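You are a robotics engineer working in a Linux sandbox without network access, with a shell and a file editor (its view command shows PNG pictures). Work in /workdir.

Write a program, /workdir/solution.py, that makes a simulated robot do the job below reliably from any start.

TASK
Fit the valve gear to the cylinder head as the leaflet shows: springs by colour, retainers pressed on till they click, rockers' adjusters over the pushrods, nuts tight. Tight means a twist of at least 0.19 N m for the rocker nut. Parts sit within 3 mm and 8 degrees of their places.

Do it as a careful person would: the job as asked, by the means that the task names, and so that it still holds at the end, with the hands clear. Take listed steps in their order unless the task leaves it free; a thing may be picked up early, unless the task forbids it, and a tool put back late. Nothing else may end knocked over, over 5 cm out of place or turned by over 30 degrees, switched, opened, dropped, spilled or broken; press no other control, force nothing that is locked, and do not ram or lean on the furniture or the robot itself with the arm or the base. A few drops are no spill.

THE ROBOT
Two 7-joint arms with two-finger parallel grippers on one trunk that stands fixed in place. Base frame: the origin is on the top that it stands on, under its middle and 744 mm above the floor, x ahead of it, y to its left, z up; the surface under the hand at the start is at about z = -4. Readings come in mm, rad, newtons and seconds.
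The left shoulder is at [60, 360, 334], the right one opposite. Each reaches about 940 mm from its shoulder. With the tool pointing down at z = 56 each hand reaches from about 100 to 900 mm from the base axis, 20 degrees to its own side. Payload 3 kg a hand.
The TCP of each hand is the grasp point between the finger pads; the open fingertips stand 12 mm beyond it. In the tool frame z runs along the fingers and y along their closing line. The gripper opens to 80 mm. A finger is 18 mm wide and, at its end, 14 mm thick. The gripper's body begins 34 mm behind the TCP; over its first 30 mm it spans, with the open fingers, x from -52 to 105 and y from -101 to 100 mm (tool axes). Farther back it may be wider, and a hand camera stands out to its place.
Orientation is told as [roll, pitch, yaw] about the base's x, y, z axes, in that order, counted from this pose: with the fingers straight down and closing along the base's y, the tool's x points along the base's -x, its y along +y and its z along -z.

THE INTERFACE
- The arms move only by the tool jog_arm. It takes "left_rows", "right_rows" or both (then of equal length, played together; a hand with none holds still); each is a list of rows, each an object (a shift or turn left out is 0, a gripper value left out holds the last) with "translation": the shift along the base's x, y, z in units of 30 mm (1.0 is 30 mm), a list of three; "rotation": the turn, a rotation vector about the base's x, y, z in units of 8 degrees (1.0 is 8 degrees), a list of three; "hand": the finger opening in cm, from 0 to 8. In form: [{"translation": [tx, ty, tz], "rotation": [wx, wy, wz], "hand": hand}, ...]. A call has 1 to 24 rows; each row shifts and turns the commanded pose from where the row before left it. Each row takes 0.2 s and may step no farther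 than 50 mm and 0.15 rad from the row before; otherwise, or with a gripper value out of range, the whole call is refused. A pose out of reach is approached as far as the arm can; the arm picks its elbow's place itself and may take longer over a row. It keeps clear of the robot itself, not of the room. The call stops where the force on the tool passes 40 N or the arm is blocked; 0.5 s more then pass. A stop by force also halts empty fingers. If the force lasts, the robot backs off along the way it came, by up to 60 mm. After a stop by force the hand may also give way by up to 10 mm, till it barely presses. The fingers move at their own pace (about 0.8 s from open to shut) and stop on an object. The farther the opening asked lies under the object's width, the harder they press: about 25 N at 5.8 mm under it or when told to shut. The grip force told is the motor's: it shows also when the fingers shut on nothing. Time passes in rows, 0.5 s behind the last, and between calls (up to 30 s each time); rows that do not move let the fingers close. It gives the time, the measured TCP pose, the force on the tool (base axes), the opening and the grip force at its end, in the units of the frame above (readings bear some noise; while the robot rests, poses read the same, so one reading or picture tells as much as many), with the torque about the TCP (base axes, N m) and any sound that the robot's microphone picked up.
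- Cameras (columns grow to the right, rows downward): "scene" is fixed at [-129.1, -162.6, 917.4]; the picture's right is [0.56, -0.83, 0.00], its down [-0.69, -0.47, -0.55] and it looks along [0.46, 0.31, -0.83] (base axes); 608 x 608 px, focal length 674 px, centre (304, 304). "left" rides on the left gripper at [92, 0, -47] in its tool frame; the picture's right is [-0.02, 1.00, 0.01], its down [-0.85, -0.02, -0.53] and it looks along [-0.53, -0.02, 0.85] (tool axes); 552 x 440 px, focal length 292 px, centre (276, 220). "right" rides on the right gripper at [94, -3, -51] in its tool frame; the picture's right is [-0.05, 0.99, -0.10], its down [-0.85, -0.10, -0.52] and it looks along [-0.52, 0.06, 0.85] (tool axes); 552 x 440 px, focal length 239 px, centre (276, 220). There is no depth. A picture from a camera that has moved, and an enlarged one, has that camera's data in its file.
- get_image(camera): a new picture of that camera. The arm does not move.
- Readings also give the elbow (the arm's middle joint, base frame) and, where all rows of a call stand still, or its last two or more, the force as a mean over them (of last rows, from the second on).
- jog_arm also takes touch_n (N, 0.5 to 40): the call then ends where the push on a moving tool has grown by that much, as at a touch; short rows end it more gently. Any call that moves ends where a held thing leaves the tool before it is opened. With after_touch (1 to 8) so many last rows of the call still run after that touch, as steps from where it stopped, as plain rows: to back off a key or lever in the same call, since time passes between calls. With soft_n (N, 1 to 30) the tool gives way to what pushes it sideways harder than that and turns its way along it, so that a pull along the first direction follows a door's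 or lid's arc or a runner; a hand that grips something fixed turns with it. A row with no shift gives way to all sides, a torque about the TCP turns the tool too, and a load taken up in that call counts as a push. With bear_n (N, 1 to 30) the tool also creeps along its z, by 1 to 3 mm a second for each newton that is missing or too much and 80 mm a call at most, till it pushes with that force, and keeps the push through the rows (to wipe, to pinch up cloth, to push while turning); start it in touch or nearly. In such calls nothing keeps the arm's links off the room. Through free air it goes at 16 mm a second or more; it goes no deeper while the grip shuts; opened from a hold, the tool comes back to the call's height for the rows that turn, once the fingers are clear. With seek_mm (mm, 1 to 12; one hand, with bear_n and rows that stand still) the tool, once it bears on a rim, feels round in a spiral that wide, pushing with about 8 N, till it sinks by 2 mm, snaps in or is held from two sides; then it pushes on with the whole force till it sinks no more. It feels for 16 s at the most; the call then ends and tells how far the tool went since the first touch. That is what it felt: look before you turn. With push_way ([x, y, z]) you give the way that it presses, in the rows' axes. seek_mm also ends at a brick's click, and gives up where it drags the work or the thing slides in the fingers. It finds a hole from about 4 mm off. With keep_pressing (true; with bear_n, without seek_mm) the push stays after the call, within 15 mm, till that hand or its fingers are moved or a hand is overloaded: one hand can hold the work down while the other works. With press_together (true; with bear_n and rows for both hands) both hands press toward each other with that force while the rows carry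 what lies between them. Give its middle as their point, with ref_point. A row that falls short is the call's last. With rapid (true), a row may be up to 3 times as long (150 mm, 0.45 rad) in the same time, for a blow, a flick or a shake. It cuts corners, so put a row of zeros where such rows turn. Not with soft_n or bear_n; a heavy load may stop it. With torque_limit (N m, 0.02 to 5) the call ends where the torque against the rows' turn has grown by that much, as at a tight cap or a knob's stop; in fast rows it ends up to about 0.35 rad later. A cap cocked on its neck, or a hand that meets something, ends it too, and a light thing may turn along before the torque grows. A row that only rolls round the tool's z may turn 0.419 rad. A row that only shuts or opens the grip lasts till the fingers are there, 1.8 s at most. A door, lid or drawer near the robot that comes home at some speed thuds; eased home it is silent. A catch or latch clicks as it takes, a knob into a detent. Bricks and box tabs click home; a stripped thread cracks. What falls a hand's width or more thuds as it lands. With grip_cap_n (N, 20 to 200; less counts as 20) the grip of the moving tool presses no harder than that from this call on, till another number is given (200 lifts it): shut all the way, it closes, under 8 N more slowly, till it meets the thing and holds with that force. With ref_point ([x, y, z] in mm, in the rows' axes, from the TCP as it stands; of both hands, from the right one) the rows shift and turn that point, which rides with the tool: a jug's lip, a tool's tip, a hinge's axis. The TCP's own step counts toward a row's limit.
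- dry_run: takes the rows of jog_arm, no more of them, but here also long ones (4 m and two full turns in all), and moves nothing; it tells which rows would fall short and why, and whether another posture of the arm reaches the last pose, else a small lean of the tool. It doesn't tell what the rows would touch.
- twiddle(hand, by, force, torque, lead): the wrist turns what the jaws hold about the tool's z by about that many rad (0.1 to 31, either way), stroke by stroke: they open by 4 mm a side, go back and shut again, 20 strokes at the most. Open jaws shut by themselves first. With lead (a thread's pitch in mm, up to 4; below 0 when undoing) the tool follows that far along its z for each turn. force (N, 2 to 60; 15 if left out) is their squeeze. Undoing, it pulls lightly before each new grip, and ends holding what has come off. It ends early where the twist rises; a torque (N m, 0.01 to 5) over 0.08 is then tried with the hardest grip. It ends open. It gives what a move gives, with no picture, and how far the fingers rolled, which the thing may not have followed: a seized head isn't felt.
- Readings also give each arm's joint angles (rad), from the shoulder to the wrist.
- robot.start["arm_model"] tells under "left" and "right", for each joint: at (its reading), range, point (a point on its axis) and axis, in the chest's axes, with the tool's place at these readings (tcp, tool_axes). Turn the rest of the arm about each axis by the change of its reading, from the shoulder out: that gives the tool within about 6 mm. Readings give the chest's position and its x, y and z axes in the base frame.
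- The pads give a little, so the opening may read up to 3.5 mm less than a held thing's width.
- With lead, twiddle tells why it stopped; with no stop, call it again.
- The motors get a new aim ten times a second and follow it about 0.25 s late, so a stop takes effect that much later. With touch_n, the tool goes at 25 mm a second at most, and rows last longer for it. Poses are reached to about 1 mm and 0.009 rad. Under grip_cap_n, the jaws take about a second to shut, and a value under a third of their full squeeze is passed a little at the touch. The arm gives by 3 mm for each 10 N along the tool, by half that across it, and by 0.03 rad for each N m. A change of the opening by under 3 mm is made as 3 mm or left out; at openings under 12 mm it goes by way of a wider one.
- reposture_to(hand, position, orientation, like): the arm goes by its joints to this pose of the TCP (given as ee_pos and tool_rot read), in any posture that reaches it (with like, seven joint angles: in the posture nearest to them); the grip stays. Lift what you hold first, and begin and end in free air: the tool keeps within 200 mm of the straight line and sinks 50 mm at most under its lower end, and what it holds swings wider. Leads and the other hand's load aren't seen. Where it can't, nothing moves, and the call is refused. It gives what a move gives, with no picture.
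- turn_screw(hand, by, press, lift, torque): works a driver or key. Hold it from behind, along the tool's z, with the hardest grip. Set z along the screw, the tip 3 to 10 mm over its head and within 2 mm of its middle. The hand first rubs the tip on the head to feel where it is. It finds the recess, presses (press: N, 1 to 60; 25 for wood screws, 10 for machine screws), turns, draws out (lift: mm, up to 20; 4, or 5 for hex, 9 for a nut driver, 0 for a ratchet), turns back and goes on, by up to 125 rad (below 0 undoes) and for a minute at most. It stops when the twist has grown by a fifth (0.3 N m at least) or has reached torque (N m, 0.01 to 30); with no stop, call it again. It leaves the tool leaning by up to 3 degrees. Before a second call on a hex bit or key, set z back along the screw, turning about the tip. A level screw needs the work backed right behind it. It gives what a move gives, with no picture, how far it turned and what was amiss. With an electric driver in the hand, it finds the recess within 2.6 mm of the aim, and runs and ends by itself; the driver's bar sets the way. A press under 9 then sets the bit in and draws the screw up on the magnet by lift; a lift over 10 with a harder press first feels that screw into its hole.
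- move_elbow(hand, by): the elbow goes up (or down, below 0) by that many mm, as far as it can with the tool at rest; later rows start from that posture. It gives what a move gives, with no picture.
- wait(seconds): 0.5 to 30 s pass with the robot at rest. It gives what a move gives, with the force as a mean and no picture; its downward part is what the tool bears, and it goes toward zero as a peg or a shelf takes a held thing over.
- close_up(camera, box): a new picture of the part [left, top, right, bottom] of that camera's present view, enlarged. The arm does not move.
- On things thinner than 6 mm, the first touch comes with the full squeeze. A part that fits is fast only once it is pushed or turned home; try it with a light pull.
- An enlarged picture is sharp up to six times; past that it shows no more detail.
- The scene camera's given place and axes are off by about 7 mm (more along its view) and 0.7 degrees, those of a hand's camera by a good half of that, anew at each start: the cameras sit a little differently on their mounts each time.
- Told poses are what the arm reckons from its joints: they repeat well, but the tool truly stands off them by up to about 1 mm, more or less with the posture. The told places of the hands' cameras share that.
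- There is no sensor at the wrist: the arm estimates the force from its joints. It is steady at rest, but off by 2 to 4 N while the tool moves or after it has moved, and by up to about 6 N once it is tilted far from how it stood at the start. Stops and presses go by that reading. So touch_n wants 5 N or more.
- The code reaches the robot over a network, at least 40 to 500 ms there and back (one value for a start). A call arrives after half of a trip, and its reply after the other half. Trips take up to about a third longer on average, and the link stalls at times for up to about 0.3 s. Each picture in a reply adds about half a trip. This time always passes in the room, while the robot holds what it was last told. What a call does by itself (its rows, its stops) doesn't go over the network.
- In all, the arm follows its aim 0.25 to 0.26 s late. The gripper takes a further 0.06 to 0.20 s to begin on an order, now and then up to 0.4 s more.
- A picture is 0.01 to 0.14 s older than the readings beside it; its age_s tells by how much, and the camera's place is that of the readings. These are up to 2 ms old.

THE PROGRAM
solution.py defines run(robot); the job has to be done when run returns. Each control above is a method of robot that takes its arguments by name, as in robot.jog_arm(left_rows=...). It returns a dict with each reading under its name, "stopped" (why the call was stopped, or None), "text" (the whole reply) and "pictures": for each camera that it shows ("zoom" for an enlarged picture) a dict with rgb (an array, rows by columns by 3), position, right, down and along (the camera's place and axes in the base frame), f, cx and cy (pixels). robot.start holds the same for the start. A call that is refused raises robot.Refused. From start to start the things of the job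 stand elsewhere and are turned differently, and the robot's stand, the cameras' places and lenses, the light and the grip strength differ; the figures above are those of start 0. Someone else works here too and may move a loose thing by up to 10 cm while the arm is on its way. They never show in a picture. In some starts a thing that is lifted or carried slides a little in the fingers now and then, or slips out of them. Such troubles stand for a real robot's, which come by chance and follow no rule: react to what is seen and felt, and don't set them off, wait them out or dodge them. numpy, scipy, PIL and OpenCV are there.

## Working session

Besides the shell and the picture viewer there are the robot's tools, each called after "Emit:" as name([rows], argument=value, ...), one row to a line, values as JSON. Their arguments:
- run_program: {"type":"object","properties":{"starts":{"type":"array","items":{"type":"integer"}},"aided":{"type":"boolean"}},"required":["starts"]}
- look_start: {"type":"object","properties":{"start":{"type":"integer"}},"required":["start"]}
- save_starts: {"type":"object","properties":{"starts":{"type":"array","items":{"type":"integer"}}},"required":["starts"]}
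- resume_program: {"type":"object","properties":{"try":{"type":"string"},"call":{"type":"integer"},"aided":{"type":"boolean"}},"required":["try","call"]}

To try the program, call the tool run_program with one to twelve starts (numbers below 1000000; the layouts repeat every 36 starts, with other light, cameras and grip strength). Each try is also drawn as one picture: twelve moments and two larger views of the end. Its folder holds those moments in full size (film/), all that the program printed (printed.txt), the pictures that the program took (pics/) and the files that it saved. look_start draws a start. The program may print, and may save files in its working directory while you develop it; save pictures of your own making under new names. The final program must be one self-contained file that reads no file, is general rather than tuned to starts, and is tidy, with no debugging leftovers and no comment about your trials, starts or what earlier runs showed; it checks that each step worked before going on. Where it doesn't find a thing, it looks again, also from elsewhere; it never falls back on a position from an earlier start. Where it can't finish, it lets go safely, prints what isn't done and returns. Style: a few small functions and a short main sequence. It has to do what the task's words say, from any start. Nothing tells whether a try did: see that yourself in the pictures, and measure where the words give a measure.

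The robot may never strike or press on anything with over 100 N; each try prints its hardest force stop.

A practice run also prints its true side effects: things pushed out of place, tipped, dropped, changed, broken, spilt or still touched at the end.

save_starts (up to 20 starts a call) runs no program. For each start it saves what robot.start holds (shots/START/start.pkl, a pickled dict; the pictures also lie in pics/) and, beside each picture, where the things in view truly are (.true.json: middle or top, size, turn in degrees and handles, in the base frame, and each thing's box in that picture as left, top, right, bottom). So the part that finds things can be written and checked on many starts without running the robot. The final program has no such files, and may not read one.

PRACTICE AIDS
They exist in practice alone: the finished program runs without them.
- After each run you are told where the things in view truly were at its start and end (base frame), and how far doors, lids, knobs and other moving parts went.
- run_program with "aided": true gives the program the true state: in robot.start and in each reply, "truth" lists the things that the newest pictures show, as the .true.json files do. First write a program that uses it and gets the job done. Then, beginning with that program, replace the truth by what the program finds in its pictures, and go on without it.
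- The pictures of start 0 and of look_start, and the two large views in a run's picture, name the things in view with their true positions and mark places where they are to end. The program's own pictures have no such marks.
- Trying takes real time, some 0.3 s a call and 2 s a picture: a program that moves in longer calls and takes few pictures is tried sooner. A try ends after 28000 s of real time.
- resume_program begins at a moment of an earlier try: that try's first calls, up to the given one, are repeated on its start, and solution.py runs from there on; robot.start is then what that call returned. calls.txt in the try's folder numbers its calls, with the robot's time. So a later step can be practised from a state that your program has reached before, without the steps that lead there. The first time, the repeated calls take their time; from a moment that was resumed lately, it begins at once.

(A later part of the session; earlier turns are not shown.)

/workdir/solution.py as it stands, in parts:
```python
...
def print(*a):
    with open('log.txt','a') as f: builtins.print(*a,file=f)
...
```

```bash
cd /workdir && ls && cat dev/base.py && cat dev/core.py
```

```text
dev
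pics
runs
shots
solution.py
start0
view
import numpy as np, cv2, pickle, json
from scipy.spatial.transform import Rotation as Rot
R0=np.diag([-1.,1.,-1.])
def Rz(a): return Rot.from_euler('z',a).as_matrix()
def Ry(a): return Rot.from_euler('y',a).as_matrix()
def Rx(a): return Rot.from_euler('x',a).as_matrix()
class B:
    def __init__(s,robot):
        s.r=robot; s.last=robot.start; s.n=0
    def pose(s,h):
        return np.array(s.last[h+'_ee_pos'],float), Rot.from_euler('xyz',s.last[h+'_tool_rot']).as_matrix()
    def jog(s,h,rows,**k):
        s.last=s.r.jog_arm(**{h+'_rows':rows},**k); return s.last
    def move(s,h,p,R=None,hand=None,step=40,rs=0.14,**k):
        p0,Ra=s.pose(h)
        if R is None: R=Ra
        d=np.array(p,float)-p0; w=Rot.from_matrix(R@Ra.T).as_rotvec()
        n=int(max(1,np.ceil(np.linalg.norm(d)/step),np.ceil(np.linalg.norm(w)/rs)))
        row={'translation':list(d/n/30),'rotation':list(np.degrees(w)/n/8)}
        if hand is not None: row['hand']=hand/10
        while n>0:
            o=s.jog(h,[row]*min(n,24),**k); n-=24
            if o['stopped']: print('STOP',o['stopped']); break
        return o
    def pic(s,cam,name,box=None):
        o=s.r.get_image(camera=cam) if box is None else s.r.close_up(camera=cam,box=[int(v) for v in box])
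        p=o['pictures'][cam if box is None else 'zoom']
        d=dict(p); d['truth']=o.get('truth'); d['read']={k:v for k,v in s.last.items() if k not in('pictures','truth')}
        pickle.dump(d,open(name+'.pkl','wb'))
        cv2.imwrite(name+'.png',p['rgb'][...,::-1])
        return p
    def brief(s,h,tag=''):
        o=s.last
        print(tag,'t',o['time_s'],'pos',o[h+'_ee_pos'],'rot',o[h+'_tool_rot'],'F',o[h+'_wrist_force'],'T',o[h+'_torque'],'gap',o[h+'_finger_gap'],o[h+'_grasp_force'],'stop',o['stopped'],[l for l in o['text'].split('\n') if not l.startswith(('left_','right_','chest','time_s','left joints','right joints'))])
def proj(p,X):
    d=np.asarray(X,float)-p['position']; z=d@np.array(p['along'])
    return np.stack([p['cx']+p['f']*(d@np.array(p['right']))/z,p['cy']+p['f']*(d@np.array(p['down']))/z],-1)
import cv2
import numpy as np
from scipy.spatial import ConvexHull
from scipy.spatial.transform import Rotation

def frame(place=(0, 0, 0), turn=(0, 0, 0), scale=1.0):
    T = np.eye(4)
    T[:3, :3] = cv2.Rodrigues(np.array(turn, float))[0] * scale
    T[:3, 3] = place
    return T

def apply(T, points):
    return np.asarray(points, float) @ T[:3, :3].T + T[:3, 3]

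inv = np.linalg.inv

def box(x0, x1, y0, y1, z0, z1):
    return np.array([(x, y, z) for x in (x0, x1) for y in (y0, y1) for z in (z0, z1)], float)

def lathe(x, y, *profile):
    a = np.arange(20) * np.pi / 10
    return np.vstack([np.c_[x + 1.01 * r * np.cos(a), y + 1.01 * r * np.sin(a), z + 0 * a] for r, z in profile])

def rod(x, y, r, z0, z1):
    return lathe(x, y, (r, z0), (r, z1))

class Shape:
    def __init__(self, solids, spacing=2.5):
        self.solids=solids
        self.planes, rows = [], []
        self.src=[]
        for si,corners in enumerate(solids):
            hull = ConvexHull(corners)
            self.planes.append(np.unique(hull.equations.round(5), axis=0))
            normals = hull.equations[:, :3]
            for i, k in np.ndindex(hull.neighbors.shape):
                j = hull.neighbors[i, k]
                ia,ib=np.delete(hull.simplices[i], k)
                a, b = corners[ia],corners[ib]
                length = np.linalg.norm(b - a)
                if i < j and normals[i] @ normals[j] < 0.9999 and length > 0.5:
                    n = int(np.ceil(length / spacing))
                    for t in (np.arange(n) + 0.5) / n:
                        rows.append((a + t * (b - a), (b - a) / length, normals[i], normals[j]))
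                        self.src.append((si,ia,ib,t,length/n))
        self.points, self.tangents, self.left, self.right = np.array(rows).transpose(1, 0, 2)
        self.length=np.array([s[4] for s in self.src])
        self.sharp = (self.left * self.right).sum(1) < 0.8

    def hides(self, eye, points):
        hidden = np.zeros(len(points), bool)
        rays = points - eye
        end = 1 - 0.6 / np.linalg.norm(rays, axis=1)
        for planes in self.planes:
            slope = rays @ planes[:, :3].T + 1e-9
            t = -(planes[:, :3] @ eye + planes[:, 3]) / slope
            enter, leave = np.where(slope < 0, t, 0).max(1), np.where(slope > 0, t, 2).min(1)
            hidden |= (enter < leave-1e-4) & (enter < end)
        return hidden

    def edges(self, eye):
        rays = eye - self.points
        a, b = (rays * self.left).sum(1) > 0, (rays * self.right).sum(1) > 0
        index = np.flatnonzero((a != b) | (self.sharp & a & b))
        return index[~self.hides(eye, self.points[index])]

def fingers(gap):
    g=gap/2
    out=[]
    for s in (-1,1):
        out.append(box(-10.5,10.5,s*(g-1),s*(g+15.5),-8,13.5))
        out.append(np.vstack([box(-11,11,s*(g+7),s*(g+16),-6,-7),box(-12,12,s*(g+9),s*(g+26),-24,-35)]))
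    return Shape(out,50)

class View:
    def __init__(self,p,hand=None):
        self.rgb=p['rgb']; self.f=p['f']; self.c=np.array([p['cx'],p['cy']])-0.5
        self.T=np.eye(4); self.T[:3]=np.c_[p['right'],p['down'],p['along'],p['position']]
        u,_,vt=np.linalg.svd(self.T[:3,:3]); self.T[:3,:3]=u@vt
        self.tone=cv2.GaussianBlur(p['rgb'].astype(np.float32),(0,0),0.7)
        self.screens=[]
        if hand:
            r=p['read']; self.tool=frame(r[hand+'_ee_pos']); self.tool[:3,:3]=Rotation.from_euler('xyz',r[hand+'_tool_rot']).as_matrix()@np.diag([-1.,1,-1])
            self.screens=[(fingers(r[hand+'_finger_gap']),inv(self.T)@self.tool)]
    def pixel(self,X):
        u=X[...,:2]/np.maximum(X[...,2:],1); return self.c+self.f*u*(1+LENS[0]+LENS[1]*(u**2).sum(-1,keepdims=True))
    def sample(self,px):
        px=px.astype(np.float32)
        return cv2.remap(self.tone,px[...,0],px[...,1],cv2.INTER_LINEAR,borderMode=cv2.BORDER_REPLICATE)
    def outline(self,shape,T):
        index=shape.edges(inv(T)[:3,3])
        X=apply(T,shape.points[index]); px=self.pixel(X)
        keep=(px>2).all(1)&(px<np.array(self.rgb.shape[1::-1])-3).all(1)
        for sh,S in self.screens:
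            keep&=~sh.hides(inv(S)[:3,3],apply(inv(S),X))
        index,px=index[keep],px[keep]
        t=self.pixel(apply(T,shape.points[index]+shape.tangents[index]*0.1))-px
        n=t[:,::-1]*(1,-1)/(np.linalg.norm(t,axis=1,keepdims=True)+1e-9)
        return index,px,n
    def match(self,shape,T,reach):
        index,px,n=self.outline(shape,T)
        if len(index)==0: return index,px,n,np.zeros(0)
        step=max(0.5,reach/12)
        o=np.arange(-reach-2*step,reach+2.01*step,step)
        line=px[:,None]+o[:,None]*n[:,None]
        t=(n[:,::-1]*(1,-1))[:,None]
        prof=sum(self.sample(line+k*t) for k in (-1.5,0,1.5))/3
        g=np.linalg.norm(prof[:,2:]-prof[:,:-2],axis=2)/(2*step)/(prof.mean((1,2))+25)[:,None]
        a,m,b=g[:,:-2],g[:,1:-1],g[:,2:]
        o=o[2:-2]
        sc=np.where((m>=a)&(m>b),m/(m+0.1),0)*np.exp(-(o/reach)**2)
        k=np.arange(len(px)),sc.argmax(1)
        shift=o[k[1]]+step*np.clip(0.5*(b[k]-a[k])/(2*m[k]-a[k]-b[k]+1e-9),-1,1)
        w=(sc[k]>0)*m[k]**2/(m[k]**2+0.06**2)
        return index,px+shift[:,None]*n,n,w

LENS=np.zeros(2)
```

```bash
cd /workdir && cat dev/dims.py dev/m4.py dev/m1.py dev/tile.py dev/e5.py dev/e6.py
```

```text
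import sys,pickle; sys.path.insert(0,'/workdir/dev')
from core import *
from tile import tile
def fitdims(make,d0,x0,place,views,radii,fixed=(),xs=None,verbose=True,spacing=2.5,dprior=.3):
    keys=[k for k in d0 if k not in fixed]; d=dict(d0); x=np.array(x0,float)
    xs=np.ones(len(x)) if xs is None else np.array(xs,float)
    for reach in radii:
        sh=Shape(make(d),spacing); Ts=place(x)
        M=[v.match(sh,T,reach) for v,T in zip(views,Ts)]
        off=np.cumsum([0]+[len(s) for s in sh.solids]); src=np.array(sh.src)
        ia=(off[src[:,0].astype(int)]+src[:,1]).astype(int); ib=(off[src[:,0].astype(int)]+src[:,2]).astype(int); t=src[:,3:4]
        def res(z):
            dd=dict(d); dd.update({k:d[k]+z[i] for i,k in enumerate(keys)})
            V=np.vstack(make(dd)); P=V[ia]*(1-t)+V[ib]*t
            return np.concatenate([((v.pixel(apply(T,P[m[0]]))-m[1])*m[2]).sum(1) for v,T,m in zip(views,place(x+z[len(keys):]*xs),M)])
        n=len(keys)+len(x); r=res(np.zeros(n)); J=np.array([(res(e*.01)-r)/.01 for e in np.eye(n)]).T
        w0=np.concatenate([m[3]*np.sqrt(sh.length[m[0]]/spacing) for m in M]); z=np.zeros(n)
        for it in range(6):
            w=w0/(1+((r+J@z)/max(.5,reach/5))**2)
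            z=-np.linalg.solve(J.T@(J*w[:,None])+np.diag([dprior*reach**2]*len(keys)+[1e-2]*len(x)),J.T@(w*r))
        for i,k in enumerate(keys): d[k]+=z[i]
        x+=z[len(keys):]*xs
    if verbose: print('med res',np.median(np.abs(r[w0>.5])).round(3),{k:round(float(v),2) for k,v in d.items()})
    return d,x
def draw(v,sh,T,k=2,crop=True,pad=15):
    im=cv2.resize(v.rgb,None,fx=k,fy=k,interpolation=cv2.INTER_CUBIC)
    _,px,_=v.outline(sh,T)
    for p in px: cv2.circle(im,tuple(((p+.5)*k-.5).round().astype(int)),0 if k<3 else 1,(255,0,255),-1)
    if crop and len(px):
        a=np.maximum(px.min(0)-pad,0)*k; b=(px.max(0)+pad)*k
        im=im[int(a[1]):int(b[1]),int(a[0]):int(b[0])]
    return im
def head(d):
    S=[box(-d['L'],d['L'],-d['W0'],d['W1'],-d['H'],0),box(-d['fL'],d['fL'],-d['f0'],d['f1'],-d['fz']-2.5,-d['fz'])]
    for i in range(4):
        x=(i-1.5)*d['pitch']; a=d['pw'];b=d['pd']
        S+=[box(x-a,x+a,-b,b,0,d['ph']),box(x-a,x-d['li'],-b,b,d['ph'],d['lh']),box(x+d['li'],x+a,-b,b,d['ph'],d['lh']),
            rod(x,0,d['sr'],d['ph'],d['sh']),rod(x,-d['vy'],d['vr'],5,d['vh']),lathe(x,-d['vy'],(d['or'],0),(d['or'],d['oh']),(d['or2'],d['oh2'])),
            rod(x,d['hy'],d['hr'],-.1,.02),box(x-d['lw'],x+d['lw'],-d['l0'],-d['l1'],-.1,d['lz'])]
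    return S
if __name__=='__main__':
    d=dict(L=117,W0=60,W1=57,H=46,fL=123,f0=53,f1=63,fz=3,pitch=53,pw=13.5,pd=12,ph=38,li=11,lh=43,sr=3.8,sh=70,vy=33,vr=3,vh=42,oh=6,or2=5,oh2=9,hy=32,hr=7,lw=11,l0=58,l1=49,lz=.1,**{'or':7.5})
    V=[View(pickle.load(open(f'runs/005_start0/h{i}.pkl','rb')),'left') for i in (0,1,2,3,4,6,7)]+[View(pickle.load(open(f'runs/004_start0/{n}.pkl','rb')),'left') for n in ('l1z','l2','l3')]
    def place(x):
        H=frame(x[:3],(0,0,x[3]),.931); C=frame(x[4:7],x[7:10])
        return [inv(v.T@C)@H for v in V]
    x=[302,198,51,np.radians(-93),0,0,0,0,0,0]; xs=[1,1,1,.01,1,1,1,.005,.005,.005]
    _,x=fitdims(head,d,x,place,V,[12,8,6,4],fixed=list(d),xs=xs,verbose=False); print(x.round(4))
    d,x=fitdims(head,d,x,place,V,[10,8,8,6,6,4,4,3,3,2,2,2,2],fixed=['lz'],xs=xs,dprior=.1); print(x.round(4))
    pickle.dump((d,x),open('dev/head.pkl','wb'))
    sh=Shape(head(d),1)
    tile([draw(V[i],sh,place(x)[i]) for i in (0,1,7,8)],'view/t.png',2,.8)
from dims import *
np.set_printoptions(precision=3,suppress=True)
_,xl=pickle.load(open('dev/head2.pkl','rb'))
d,x=pickle.load(open('dev/head3.pkl','rb'))
ld=lambda n,h:View(pickle.load(open(f'runs/007_start0/{n}.pkl','rb')),h)
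V=[ld(f'H{i}','right') for i in range(9)]
def place(x):
    H=frame(x[:3],(0,0,x[3]),.932); C=frame(x[4:7],x[7:10])
    return [inv(v.T@C)@H for v in V]
_,xr=fitdims(head,d,x[:10],place,V,[6,4,3,2,2,2],fixed=list(d),xs=[1,1,1,.01,1,1,1,.005,.005,.005],verbose=False); print(xr)
C={'left':frame(xl[4:7],xl[7:10]),'right':frame(xr[4:7],xr[7:10])}
pickle.dump(C,open('dev/C0.pkl','wb'))
def hexa(y,r,z0,z1):
    a=np.arange(6)*np.pi/3
    return np.vstack([np.c_[r*np.sin(a),y+r*np.cos(a),z+0*a] for z in (z0,z1)])
def rocker(d):
    return [box(-d['bw'],d['bw'],-d['bl'],d['bl'],0,d['bh']),rod(0,0,d['hr'],d['bh']-.1,d['bh']+.02),
      np.vstack([box(-d['aw'],d['aw'],d['bl']-.1,d['bl'],d['a0'],d['a1']),box(-d['ew'],d['ew'],29,29.1,d['e0'],d['e1'])]),
      np.vstack([box(-d['aw'],d['aw'],-d['bl']+.1,-d['bl'],d['a0'],d['a1']),box(-d['ew'],d['ew'],-29,-29.1,d['n0'],d['n1'])]),
      lathe(0,-d['ny'],(d['nr']-1.5,d['nz0']),(d['nr'],d['nz0']+2),(d['nr'],d['nz1']-2),(d['nr']-1.5,d['nz1'])),
      lathe(0,d['jy'],(d['jr']-1,d['jz0']),(d['jr'],d['jz0']+1.5),(d['jr'],d['jz1']-1.5),(d['jr']-1,d['jz1'])),
      hexa(d['jy'],d['xr'],d['jz1'],d['xz']),rod(0,d['jy'],d['sr'],d['xz'],d['sz'])]
nut=lambda d:[rod(0,0,d['nr'],0,d['nh']),rod(0,0,d['r'],d['nh'],d['h']),rod(0,0,d['hr'],d['h']-.1,d['h']+.02)]
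ring=lambda d:[rod(0,0,d['r'],0,d['h']),rod(0,0,d['hr'],d['h']-.1,d['h']+.02)]
def rack(d):
    S=[box(-d['l'],d['l'],-d['w'],d['w'],0,d['h'])]
    for i in range(4):
        x=(i-1.5)*d['p']; S+=[lathe(x,0,(d['r'],d['h']),(d['r'],d['t']-1),(d['r']-1,d['t'])),rod(x,0,d['hr'],d['h']-.1,d['h']+.02)]
    return S
ims=[]
for names,h,mk,d,x in [([f'rocker{i}' for i in range(6)],'right',rocker,dict(bw=10,bl=11.5,bh=16,hr=5,aw=6.5,a0=3,a1=15,ew=4.5,e0=6,e1=13,n0=6,n1=13,ny=32,nr=7,nz0=6,nz1=13,jy=32,jr=6.5,jz0=6,jz1=15,xr=5.5,xz=19,sr=3,sz=23),[288,-111,7.5,1.22]),
   ([f'nut{i}' for i in range(4)],'right',nut,dict(nr=8,nh=6,r=12.5,h=18,hr=5),[262,3,7.5,0]),
   ([f'spring{i}' for i in range(4)],'left',ring,dict(r=12,h=34,hr=8.3),[356,405,7.5,0]),
   ([f'ret{i}' for i in range(4)],'left',ring,dict(r=12.5,h=9,hr=5.3),[316,400,7.5,0]),
   ([f'rod{i}' for i in range(4)]+[f'rodz{i}' for i in range(4)],'left',rack,dict(l=95,w=16,h=22,p=50,r=6,t=72,hr=7.5),[417,444,7.5,np.radians(99)])]:
    V=[ld(n,h) for n in names]
    pl=lambda x:[inv(v.T@C[h])@frame(x[:3],(0,0,x[3]),.932) for v in V]
    xs=[1,1,1,.01*(mk in(rocker,rack))]
    _,x=fitdims(mk,d,x,pl,V,[20,14,10,8],fixed=list(d),xs=xs,verbose=False,spacing=1)
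    d,x=fitdims(mk,d,x,pl,V,[12,10,10,8,8,6,6,4,4,4,3,3],xs=xs,spacing=1,dprior=.5); print(x)
    sh=Shape(mk(d),.4)
    for i in ((0,2,3) if mk is rocker else (0,) if mk is not ring else ()) + ((2,) if mk is rack else ()): 
        im=draw(V[i],sh,pl(x)[i],1); ims.append(im)
tile(ims,'view/t.png',3,1)
import sys; sys.path.insert(0,'/workdir/dev')
from base import *
from tile import tile
def ortho(p,O,U,V,w,h,res):
    g=np.stack(np.meshgrid((np.arange(w)-w/2)*res,(np.arange(h)-h/2)*res),-1)
    X=O+g[...,:1]*U+g[...,1:]*V
    m=proj(p,X).astype(np.float32)
    im=cv2.remap(p['rgb'],m[...,0],m[...,1],cv2.INTER_CUBIC).copy()
    for k in range(-200,201,10):
        x=int(w/2+k/res);y=int(h/2+k/res)
        cv2.line(im,(x,0),(x,8 if k%50 else 16),(255,255,0)); cv2.line(im,(0,y),(8 if k%50 else 16,y),(255,255,0))
    return im
if __name__=='__main__':
    s=.931
    R=Rz(np.radians(-93))*s
    P=[pickle.load(open(f'runs/005_start0/h{i}.pkl','rb')) for i in (1,3,0,7)]
    tile([ortho(p,np.array([304,198,50.]),R[:,0],-R[:,1],800,480,1/3) for p in P],'view/t.png',2)
import sys
from PIL import Image
def tile(files,out,cols=2,scale=1.0):
    ims=[Image.open(f).convert('RGB') if isinstance(f,str) else Image.fromarray(f) for f in files]
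    ims=[i.resize((int(i.width*scale),int(i.height*scale)),Image.LANCZOS) for i in ims]
    w=max(i.width for i in ims);h=max(i.height for i in ims)
    W=Image.new('RGB',(w*cols,h*((len(ims)+cols-1)//cols)))
    for k,i in enumerate(ims): W.paste(i,(w*(k%cols),h*(k//cols)))
    W.save(out)
if __name__=='__main__':
    tile(sys.argv[3:],'/workdir/view/t.png',int(sys.argv[1]),float(sys.argv[2]))
S=.932
def hp(h,u,v,z):
    o,yaw={'left':([302.07,198.38,50.2],-1.6274),'right':([302.98,198.35,50.8],-1.634)}[h]
    return np.array(o)+Rz(yaw)@np.array([u,v,z])*S
def pick(b,h,x,y,ztip,yaw,w):
    b.move(h,[x,y,170],Rz(yaw),hand=w+12); b.move(h,[x,y,ztip+12],Rz(yaw),step=20)
    b.jog(h,[{'hand':0}]); b.brief(h,'grip')
    b.move(h,[x,y,200],Rz(yaw))
def run(robot):
    b=B(robot); Y=Rz(-.06); up=np.array([0,0,1.])
    b.move('right',[400,-250,300])
    h='left'
    pick(b,h,343,437,7.5+20*S,0,23)
    p=hp(h,78,-32,20)+12*up
    b.move(h,[p[0],p[1],200],Y); b.move(h,p+50*up,Y); b.pic(h,'a0')
    b.move(h,p-3*up,Y,touch_n=6,step=5); b.brief(h,f'spring {p}')
    b.jog(h,[{'hand':3.2}]); b.move(h,p+60*up,Y); b.pic(h,'a1');b.move(h,[p[0],p[1],200],Y)
    pick(b,h,315.6,400.6,8.5,0,24)
    p=hp(h,78,-32,35)+12*up
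    b.move(h,[p[0],p[1],200],Y); b.move(h,p+20*up,Y); b.pic(h,'a2')
    b.move(h,p-3*up,Y,touch_n=6,step=3); b.brief(h,f'ret {p}')
    for n in (10,15,20,25,30):
        b.jog(h,[{}]*4,bear_n=n); b.brief(h,f'bear{n}')
    b.jog(h,[{'hand':3.2}]); b.brief(h,'open'); b.move(h,p+60*up,Y); b.pic(h,'a3');b.move(h,[p[0],p[1],200],Y)
    pick(b,h,427.8,375.4,74.5-15,0,11)
    p=hp(h,78,32,45.5)-3*up
    b.move(h,[p[0],p[1],200],Y); b.move(h,p+28*up,Y); b.pic(h,'a4')
    b.move(h,p-6*up,Y,touch_n=6,step=3); b.brief(h,f'rod {p}')
    b.jog(h,[{}]*4,bear_n=12); b.brief(h,f'bear')
    b.jog(h,[{'hand':2.2}]); b.move(h,p+60*up,Y); b.pic(h,'a5');b.move(h,[p[0],p[1],200],Y)
    b.move(h,[420,400,280]); b.move(h,[380,600,280])
    h='right'
    pick(b,h,288.2,-110.5,7.8+5.5,1.218+np.pi/2,19)
    p=hp(h,78,0,40)+17.5*up
    b.move(h,[p[0],p[1],200],Y); b.move(h,p+36*up,Y); b.pic(h,'a6')
    b.move(h,p-3*up,Y,touch_n=6,step=3); b.brief(h,f'rocker {p}')
    b.jog(h,[{}]*4,bear_n=12); b.brief(h,f'bear')
    b.jog(h,[{'hand':2.8}]); b.move(h,p+60*up,Y); b.pic(h,'a7');b.move(h,[p[0],p[1],200],Y)
    pick(b,h,262.1,3.4,7.8+8*S,0,24)
    p=hp(h,78,0,66)+12*up
    b.move(h,[p[0],p[1],200],Y); b.move(h,p+20*up,Y); b.pic(h,'a8')
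    b.move(h,p-3*up,Y,touch_n=6,step=3); b.brief(h,f'nut {p}')
    for k in range(4):
        b.last=robot.twiddle(hand=h,by=6.28,lead=1.25,torque=.25); b.brief(h,'tw'); 
        o=robot.get_image(camera=h); print([t for t in o['truth'] if t['centre'][2]>55])
    b.move(h,p+60*up,Y); b.pic(h,'a9')
    b.pic('scene','head',[185,235,355,405])
SH={'left':np.array([60,360.]),'right':np.array([60,-360.])}
def travel(b,h,p,yaw_rel,pitch,absyaw=None):
    p0,Ra=b.pose(h); p=np.array(p,float)
    az=lambda q:np.arctan2(*(q[:2]-SH[h])[::-1])
    mid=-.785 if h=='left' else .785
    y0=np.arctan2(Ra[1,0]-Ra[0,1],Ra[0,0]+Ra[1,1]); y0=az(p0)+mid+(y0-az(p0)-mid+np.pi)%(2*np.pi)-np.pi
    y1=az(p)+yaw_rel if absyaw is None else absyaw
    s0=Rot.from_matrix(Ra@Rz(-y0)).as_rotvec(); s1=Rz(y1)@np.array([0,pitch,0])
    n=int(max(np.linalg.norm(p-p0)/38,(abs(y1-y0)+np.linalg.norm(s1-s0))/.14))+1
    rows=[];q0=p0
    for t in np.arange(1,n+1)/n:
        q=p0+t*(p-p0); R=Rot.from_rotvec(s0+t*(s1-s0)).as_matrix()@Rz(y0+t*(y1-y0))
        rows.append({'translation':list((q-q0)/30),'rotation':list(np.degrees(Rot.from_matrix(R@Ra.T).as_rotvec())/8)}); q0,Ra=q,R
    for i in range(0,n,24): b.jog(h,rows[i:i+24])
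    b.brief(h,str(p)); print(b.last[h+'_joint angles'])
def run(robot):
    import time; t0=time.time()
    b=B(robot)
    H=np.array([t for t in robot.start['truth'] if t['name']=='cylinder head'][0]['centre'])
    for h,s in (('left',1),('right',-1)):
        p,_=b.pose(h); b.move(h,[min(p[0],450),p[1],max(p[2],330)])
    travel(b,'right',[350,-620,300],0,0)
    for h,s in (('left',1),('right',-1)):
        for i,y in enumerate([560,380,200,20] if s>0 else [-500,-320,-140,40]):
            travel(b,h,[384-.15*y,y,260],0,.55,absyaw=0); b.pic(h,f'S{h}{i}')
        d=H[:2]-SH[h]; c=SH[h]+d/np.linalg.norm(d)*np.clip(np.linalg.norm(d),330,700)
        for i,yr in enumerate([1.5,0,-1.5,-3]):
            travel(b,h,[*c,190],s*yr,0); b.pic(h,f'C{h}{i}')
        if s>0: 
            travel(b,h,[400,360,280],0,0); travel(b,h,[350,620,300],0,0)
    b.pic('scene','scene')
    print('real',time.time()-t0)
```

View /workdir/start0/pics/000_scene.png

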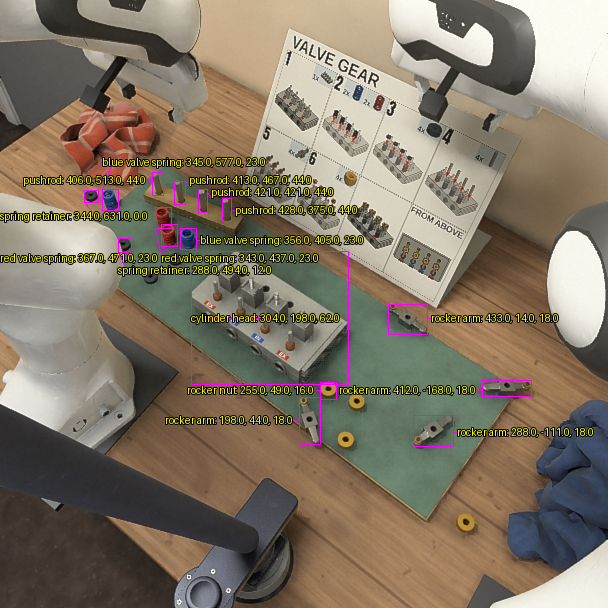

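```bash
cd /workdir && d=runs/009_start2; python3 dev/tile.py 3 1 $d/Sleft0.png $d/Sleft1.png $d/Sleft3.png $d/Sright0.png $d/Sright1.png $d/Sright2.png $d/Cleft0.png $d/Cleft1.png $d/Cright1.png; python3 -c "
import pickle
p=pickle.load(open('runs/009_start2/Sright1.pkl','rb'))
print(p.keys())
for t in p['truth']: print(t)
print(p['read'])
"
```

```text
dict_keys(['position', 'right', 'down', 'along', 'f', 'cx', 'cy', 'age_s', 'rgb', 'truth', 'read'])
{'name': 'cylinder head', 'centre': [287.0, 134.0, 70.0], 'size': [251.0, 130.0, 119.0], 'yaw': -91.0, 'tilt': 0, 'foot_top_z': [11.0, 129.0]}
{'name': 'red valve spring', 'centre': [310.0, 309.0, 28.0], 'size': [25.0, 25.0, 35.0], 'yaw': 1.0, 'tilt': 0, 'foot_top_z': [11.0, 45.0]}
{'name': 'pushrod', 'centre': [404.0, 359.0, 50.0], 'size': [12.0, 12.0, 67.0], 'yaw': 33.0, 'tilt': 0, 'foot_top_z': [17.0, 84.0]}
{'name': 'rocker arm', 'centre': [152.0, -37.0, 9.0], 'size': [20.0, 80.0, 24.0], 'yaw': 11.0, 'tilt': 90, 'foot_top_z': [-1.0, 19.0]}
{'name': 'blue valve spring', 'centre': [313.0, 508.0, 28.0], 'size': [25.0, 25.0, 35.0], 'yaw': -68.0, 'tilt': 0, 'foot_top_z': [11.0, 45.0]}
{'name': 'pushrod', 'centre': [391.0, 408.0, 50.0], 'size': [12.0, 12.0, 67.0], 'yaw': -177.0, 'tilt': 0, 'foot_top_z': [17.0, 84.0]}
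{'name': 'rocker arm', 'centre': [352.0, -102.0, 22.0], 'size': [20.0, 80.0, 24.0], 'yaw': -75.0, 'tilt': 0, 'foot_top_z': [11.0, 34.0]}
{'name': 'blue valve spring', 'centre': [311.0, 362.0, 28.0], 'size': [25.0, 25.0, 35.0], 'yaw': 151.0, 'tilt': 0, 'foot_top_z': [11.0, 45.0]}
{'name': 'pushrod', 'centre': [377.0, 457.0, 50.0], 'size': [12.0, 12.0, 67.0], 'yaw': 176.0, 'tilt': 0, 'foot_top_z': [17.0, 84.0]}
{'name': 'rocker arm', 'centre': [382.0, -48.0, 22.0], 'size': [20.0, 80.0, 24.0], 'yaw': -66.0, 'tilt': 0, 'foot_top_z': [11.0, 34.0]}
{'name': 'red valve spring', 'centre': [306.0, 433.0, 28.0], 'size': [25.0, 25.0, 35.0], 'yaw': -59.0, 'tilt': 0, 'foot_top_z': [11.0, 45.0]}
{'name': 'pushrod', 'centre': [364.0, 507.0, 50.0], 'size': [12.0, 12.0, 67.0], 'yaw': 13.0, 'tilt': 0, 'foot_top_z': [17.0, 84.0]}
{'name': 'rocker arm', 'centre': [198.0, -244.0, 22.0], 'size': [20.0, 80.0, 24.0], 'yaw': 66.0, 'tilt': 0, 'foot_top_z': [11.0, 34.0]}
{'name': 'spring retainer', 'centre': [193.0, 529.0, 15.0], 'size': [26.0, 26.0, 9.0], 'yaw': 88.0, 'tilt': 0, 'foot_top_z': [11.0, 20.0]}
{'name': 'rocker nut', 'centre': [290.0, -69.0, 20.0], 'size': [26.0, 26.0, 18.0], 'yaw': -40.0, 'tilt': 0, 'foot_top_z': [11.0, 29.0]}
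{'name': 'spring retainer', 'centre': [180.0, 446.0, 15.0], 'size': [26.0, 26.0, 9.0], 'yaw': 55.0, 'tilt': 0, 'foot_top_z': [11.0, 20.0]}
{'stopped': None, 'text': "time_s: 38.3\nleft_ee_pos: [349.7, 619.1, 300.5]\nleft_tool_rot: [0.0, -0.005, 0.731]\nleft_wrist_force: [1.1, 0.1, -0.4]\nleft_torque: [0.09, -0.06, -0.16]\nleft_finger_gap: 80.0\nleft_grasp_force: 0.1\nleft_joint angles: [-0.6, -0.457, -0.127, 2.62, -0.068, 0.972, 0.058]\nleft_elbow: [-1.0, 331.1, 653.9]\nright_ee_pos: [431.7, -320.6, 259.5]\nright_tool_rot: [-0.002, 0.55, -0.002]\nright_wrist_force: [1.0, -1.1, 2.2]\nright_torque: [0.03, 0.2, -0.27]\nright_finger_gap: 80.0\nright_grasp_force: 0.0\nright_joint angles: [0.349, -0.091, -0.262, 2.33, 0.024, 1.449, 0.086]\nright_elbow: [115.1, -362.9, 655.9]\nright joints allow a turn about the tool's z of: [1.92, -3.665]\nchest position: [0.2, 0.0, 333.9]\nchest axes: [[1.0, 0.0, 0.0], [0.0, 1.0, 0.0], [0.0, 0.0, 1.0]]", 'time_s': 38.3, 'left_ee_pos': [349.7, 619.1, 300.5], 'left_tool_rot': [0.0, -0.005, 0.731], 'left_wrist_force': [1.1, 0.1, -0.4], 'left_torque': [0.09, -0.06, -0.16], 'left_finger_gap': 80.0, 'left_grasp_force': 0.1, 'left_joint angles': [-0.6, -0.457, -0.127, 2.62, -0.068, 0.972, 0.058], 'left_elbow': [-1.0, 331.1, 653.9], 'right_ee_pos': [431.7, -320.6, 259.5], 'right_tool_rot': [-0.002, 0.55, -0.002], 'right_wrist_force': [1.0, -1.1, 2.2], 'right_torque': [0.03, 0.2, -0.27], 'right_finger_gap': 80.0, 'right_grasp_force': 0.0, 'right_joint angles': [0.349, -0.091, -0.262, 2.33, 0.024, 1.449, 0.086], 'right_elbow': [115.1, -362.9, 655.9], "right joints allow a turn about the tool's z of": [1.92, -3.665], 'chest position': [0.2, 0.0, 333.9], 'chest axes': [[1.0, 0.0, 0.0], [0.0, 1.0, 0.0], [0.0, 0.0, 1.0]]}
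```

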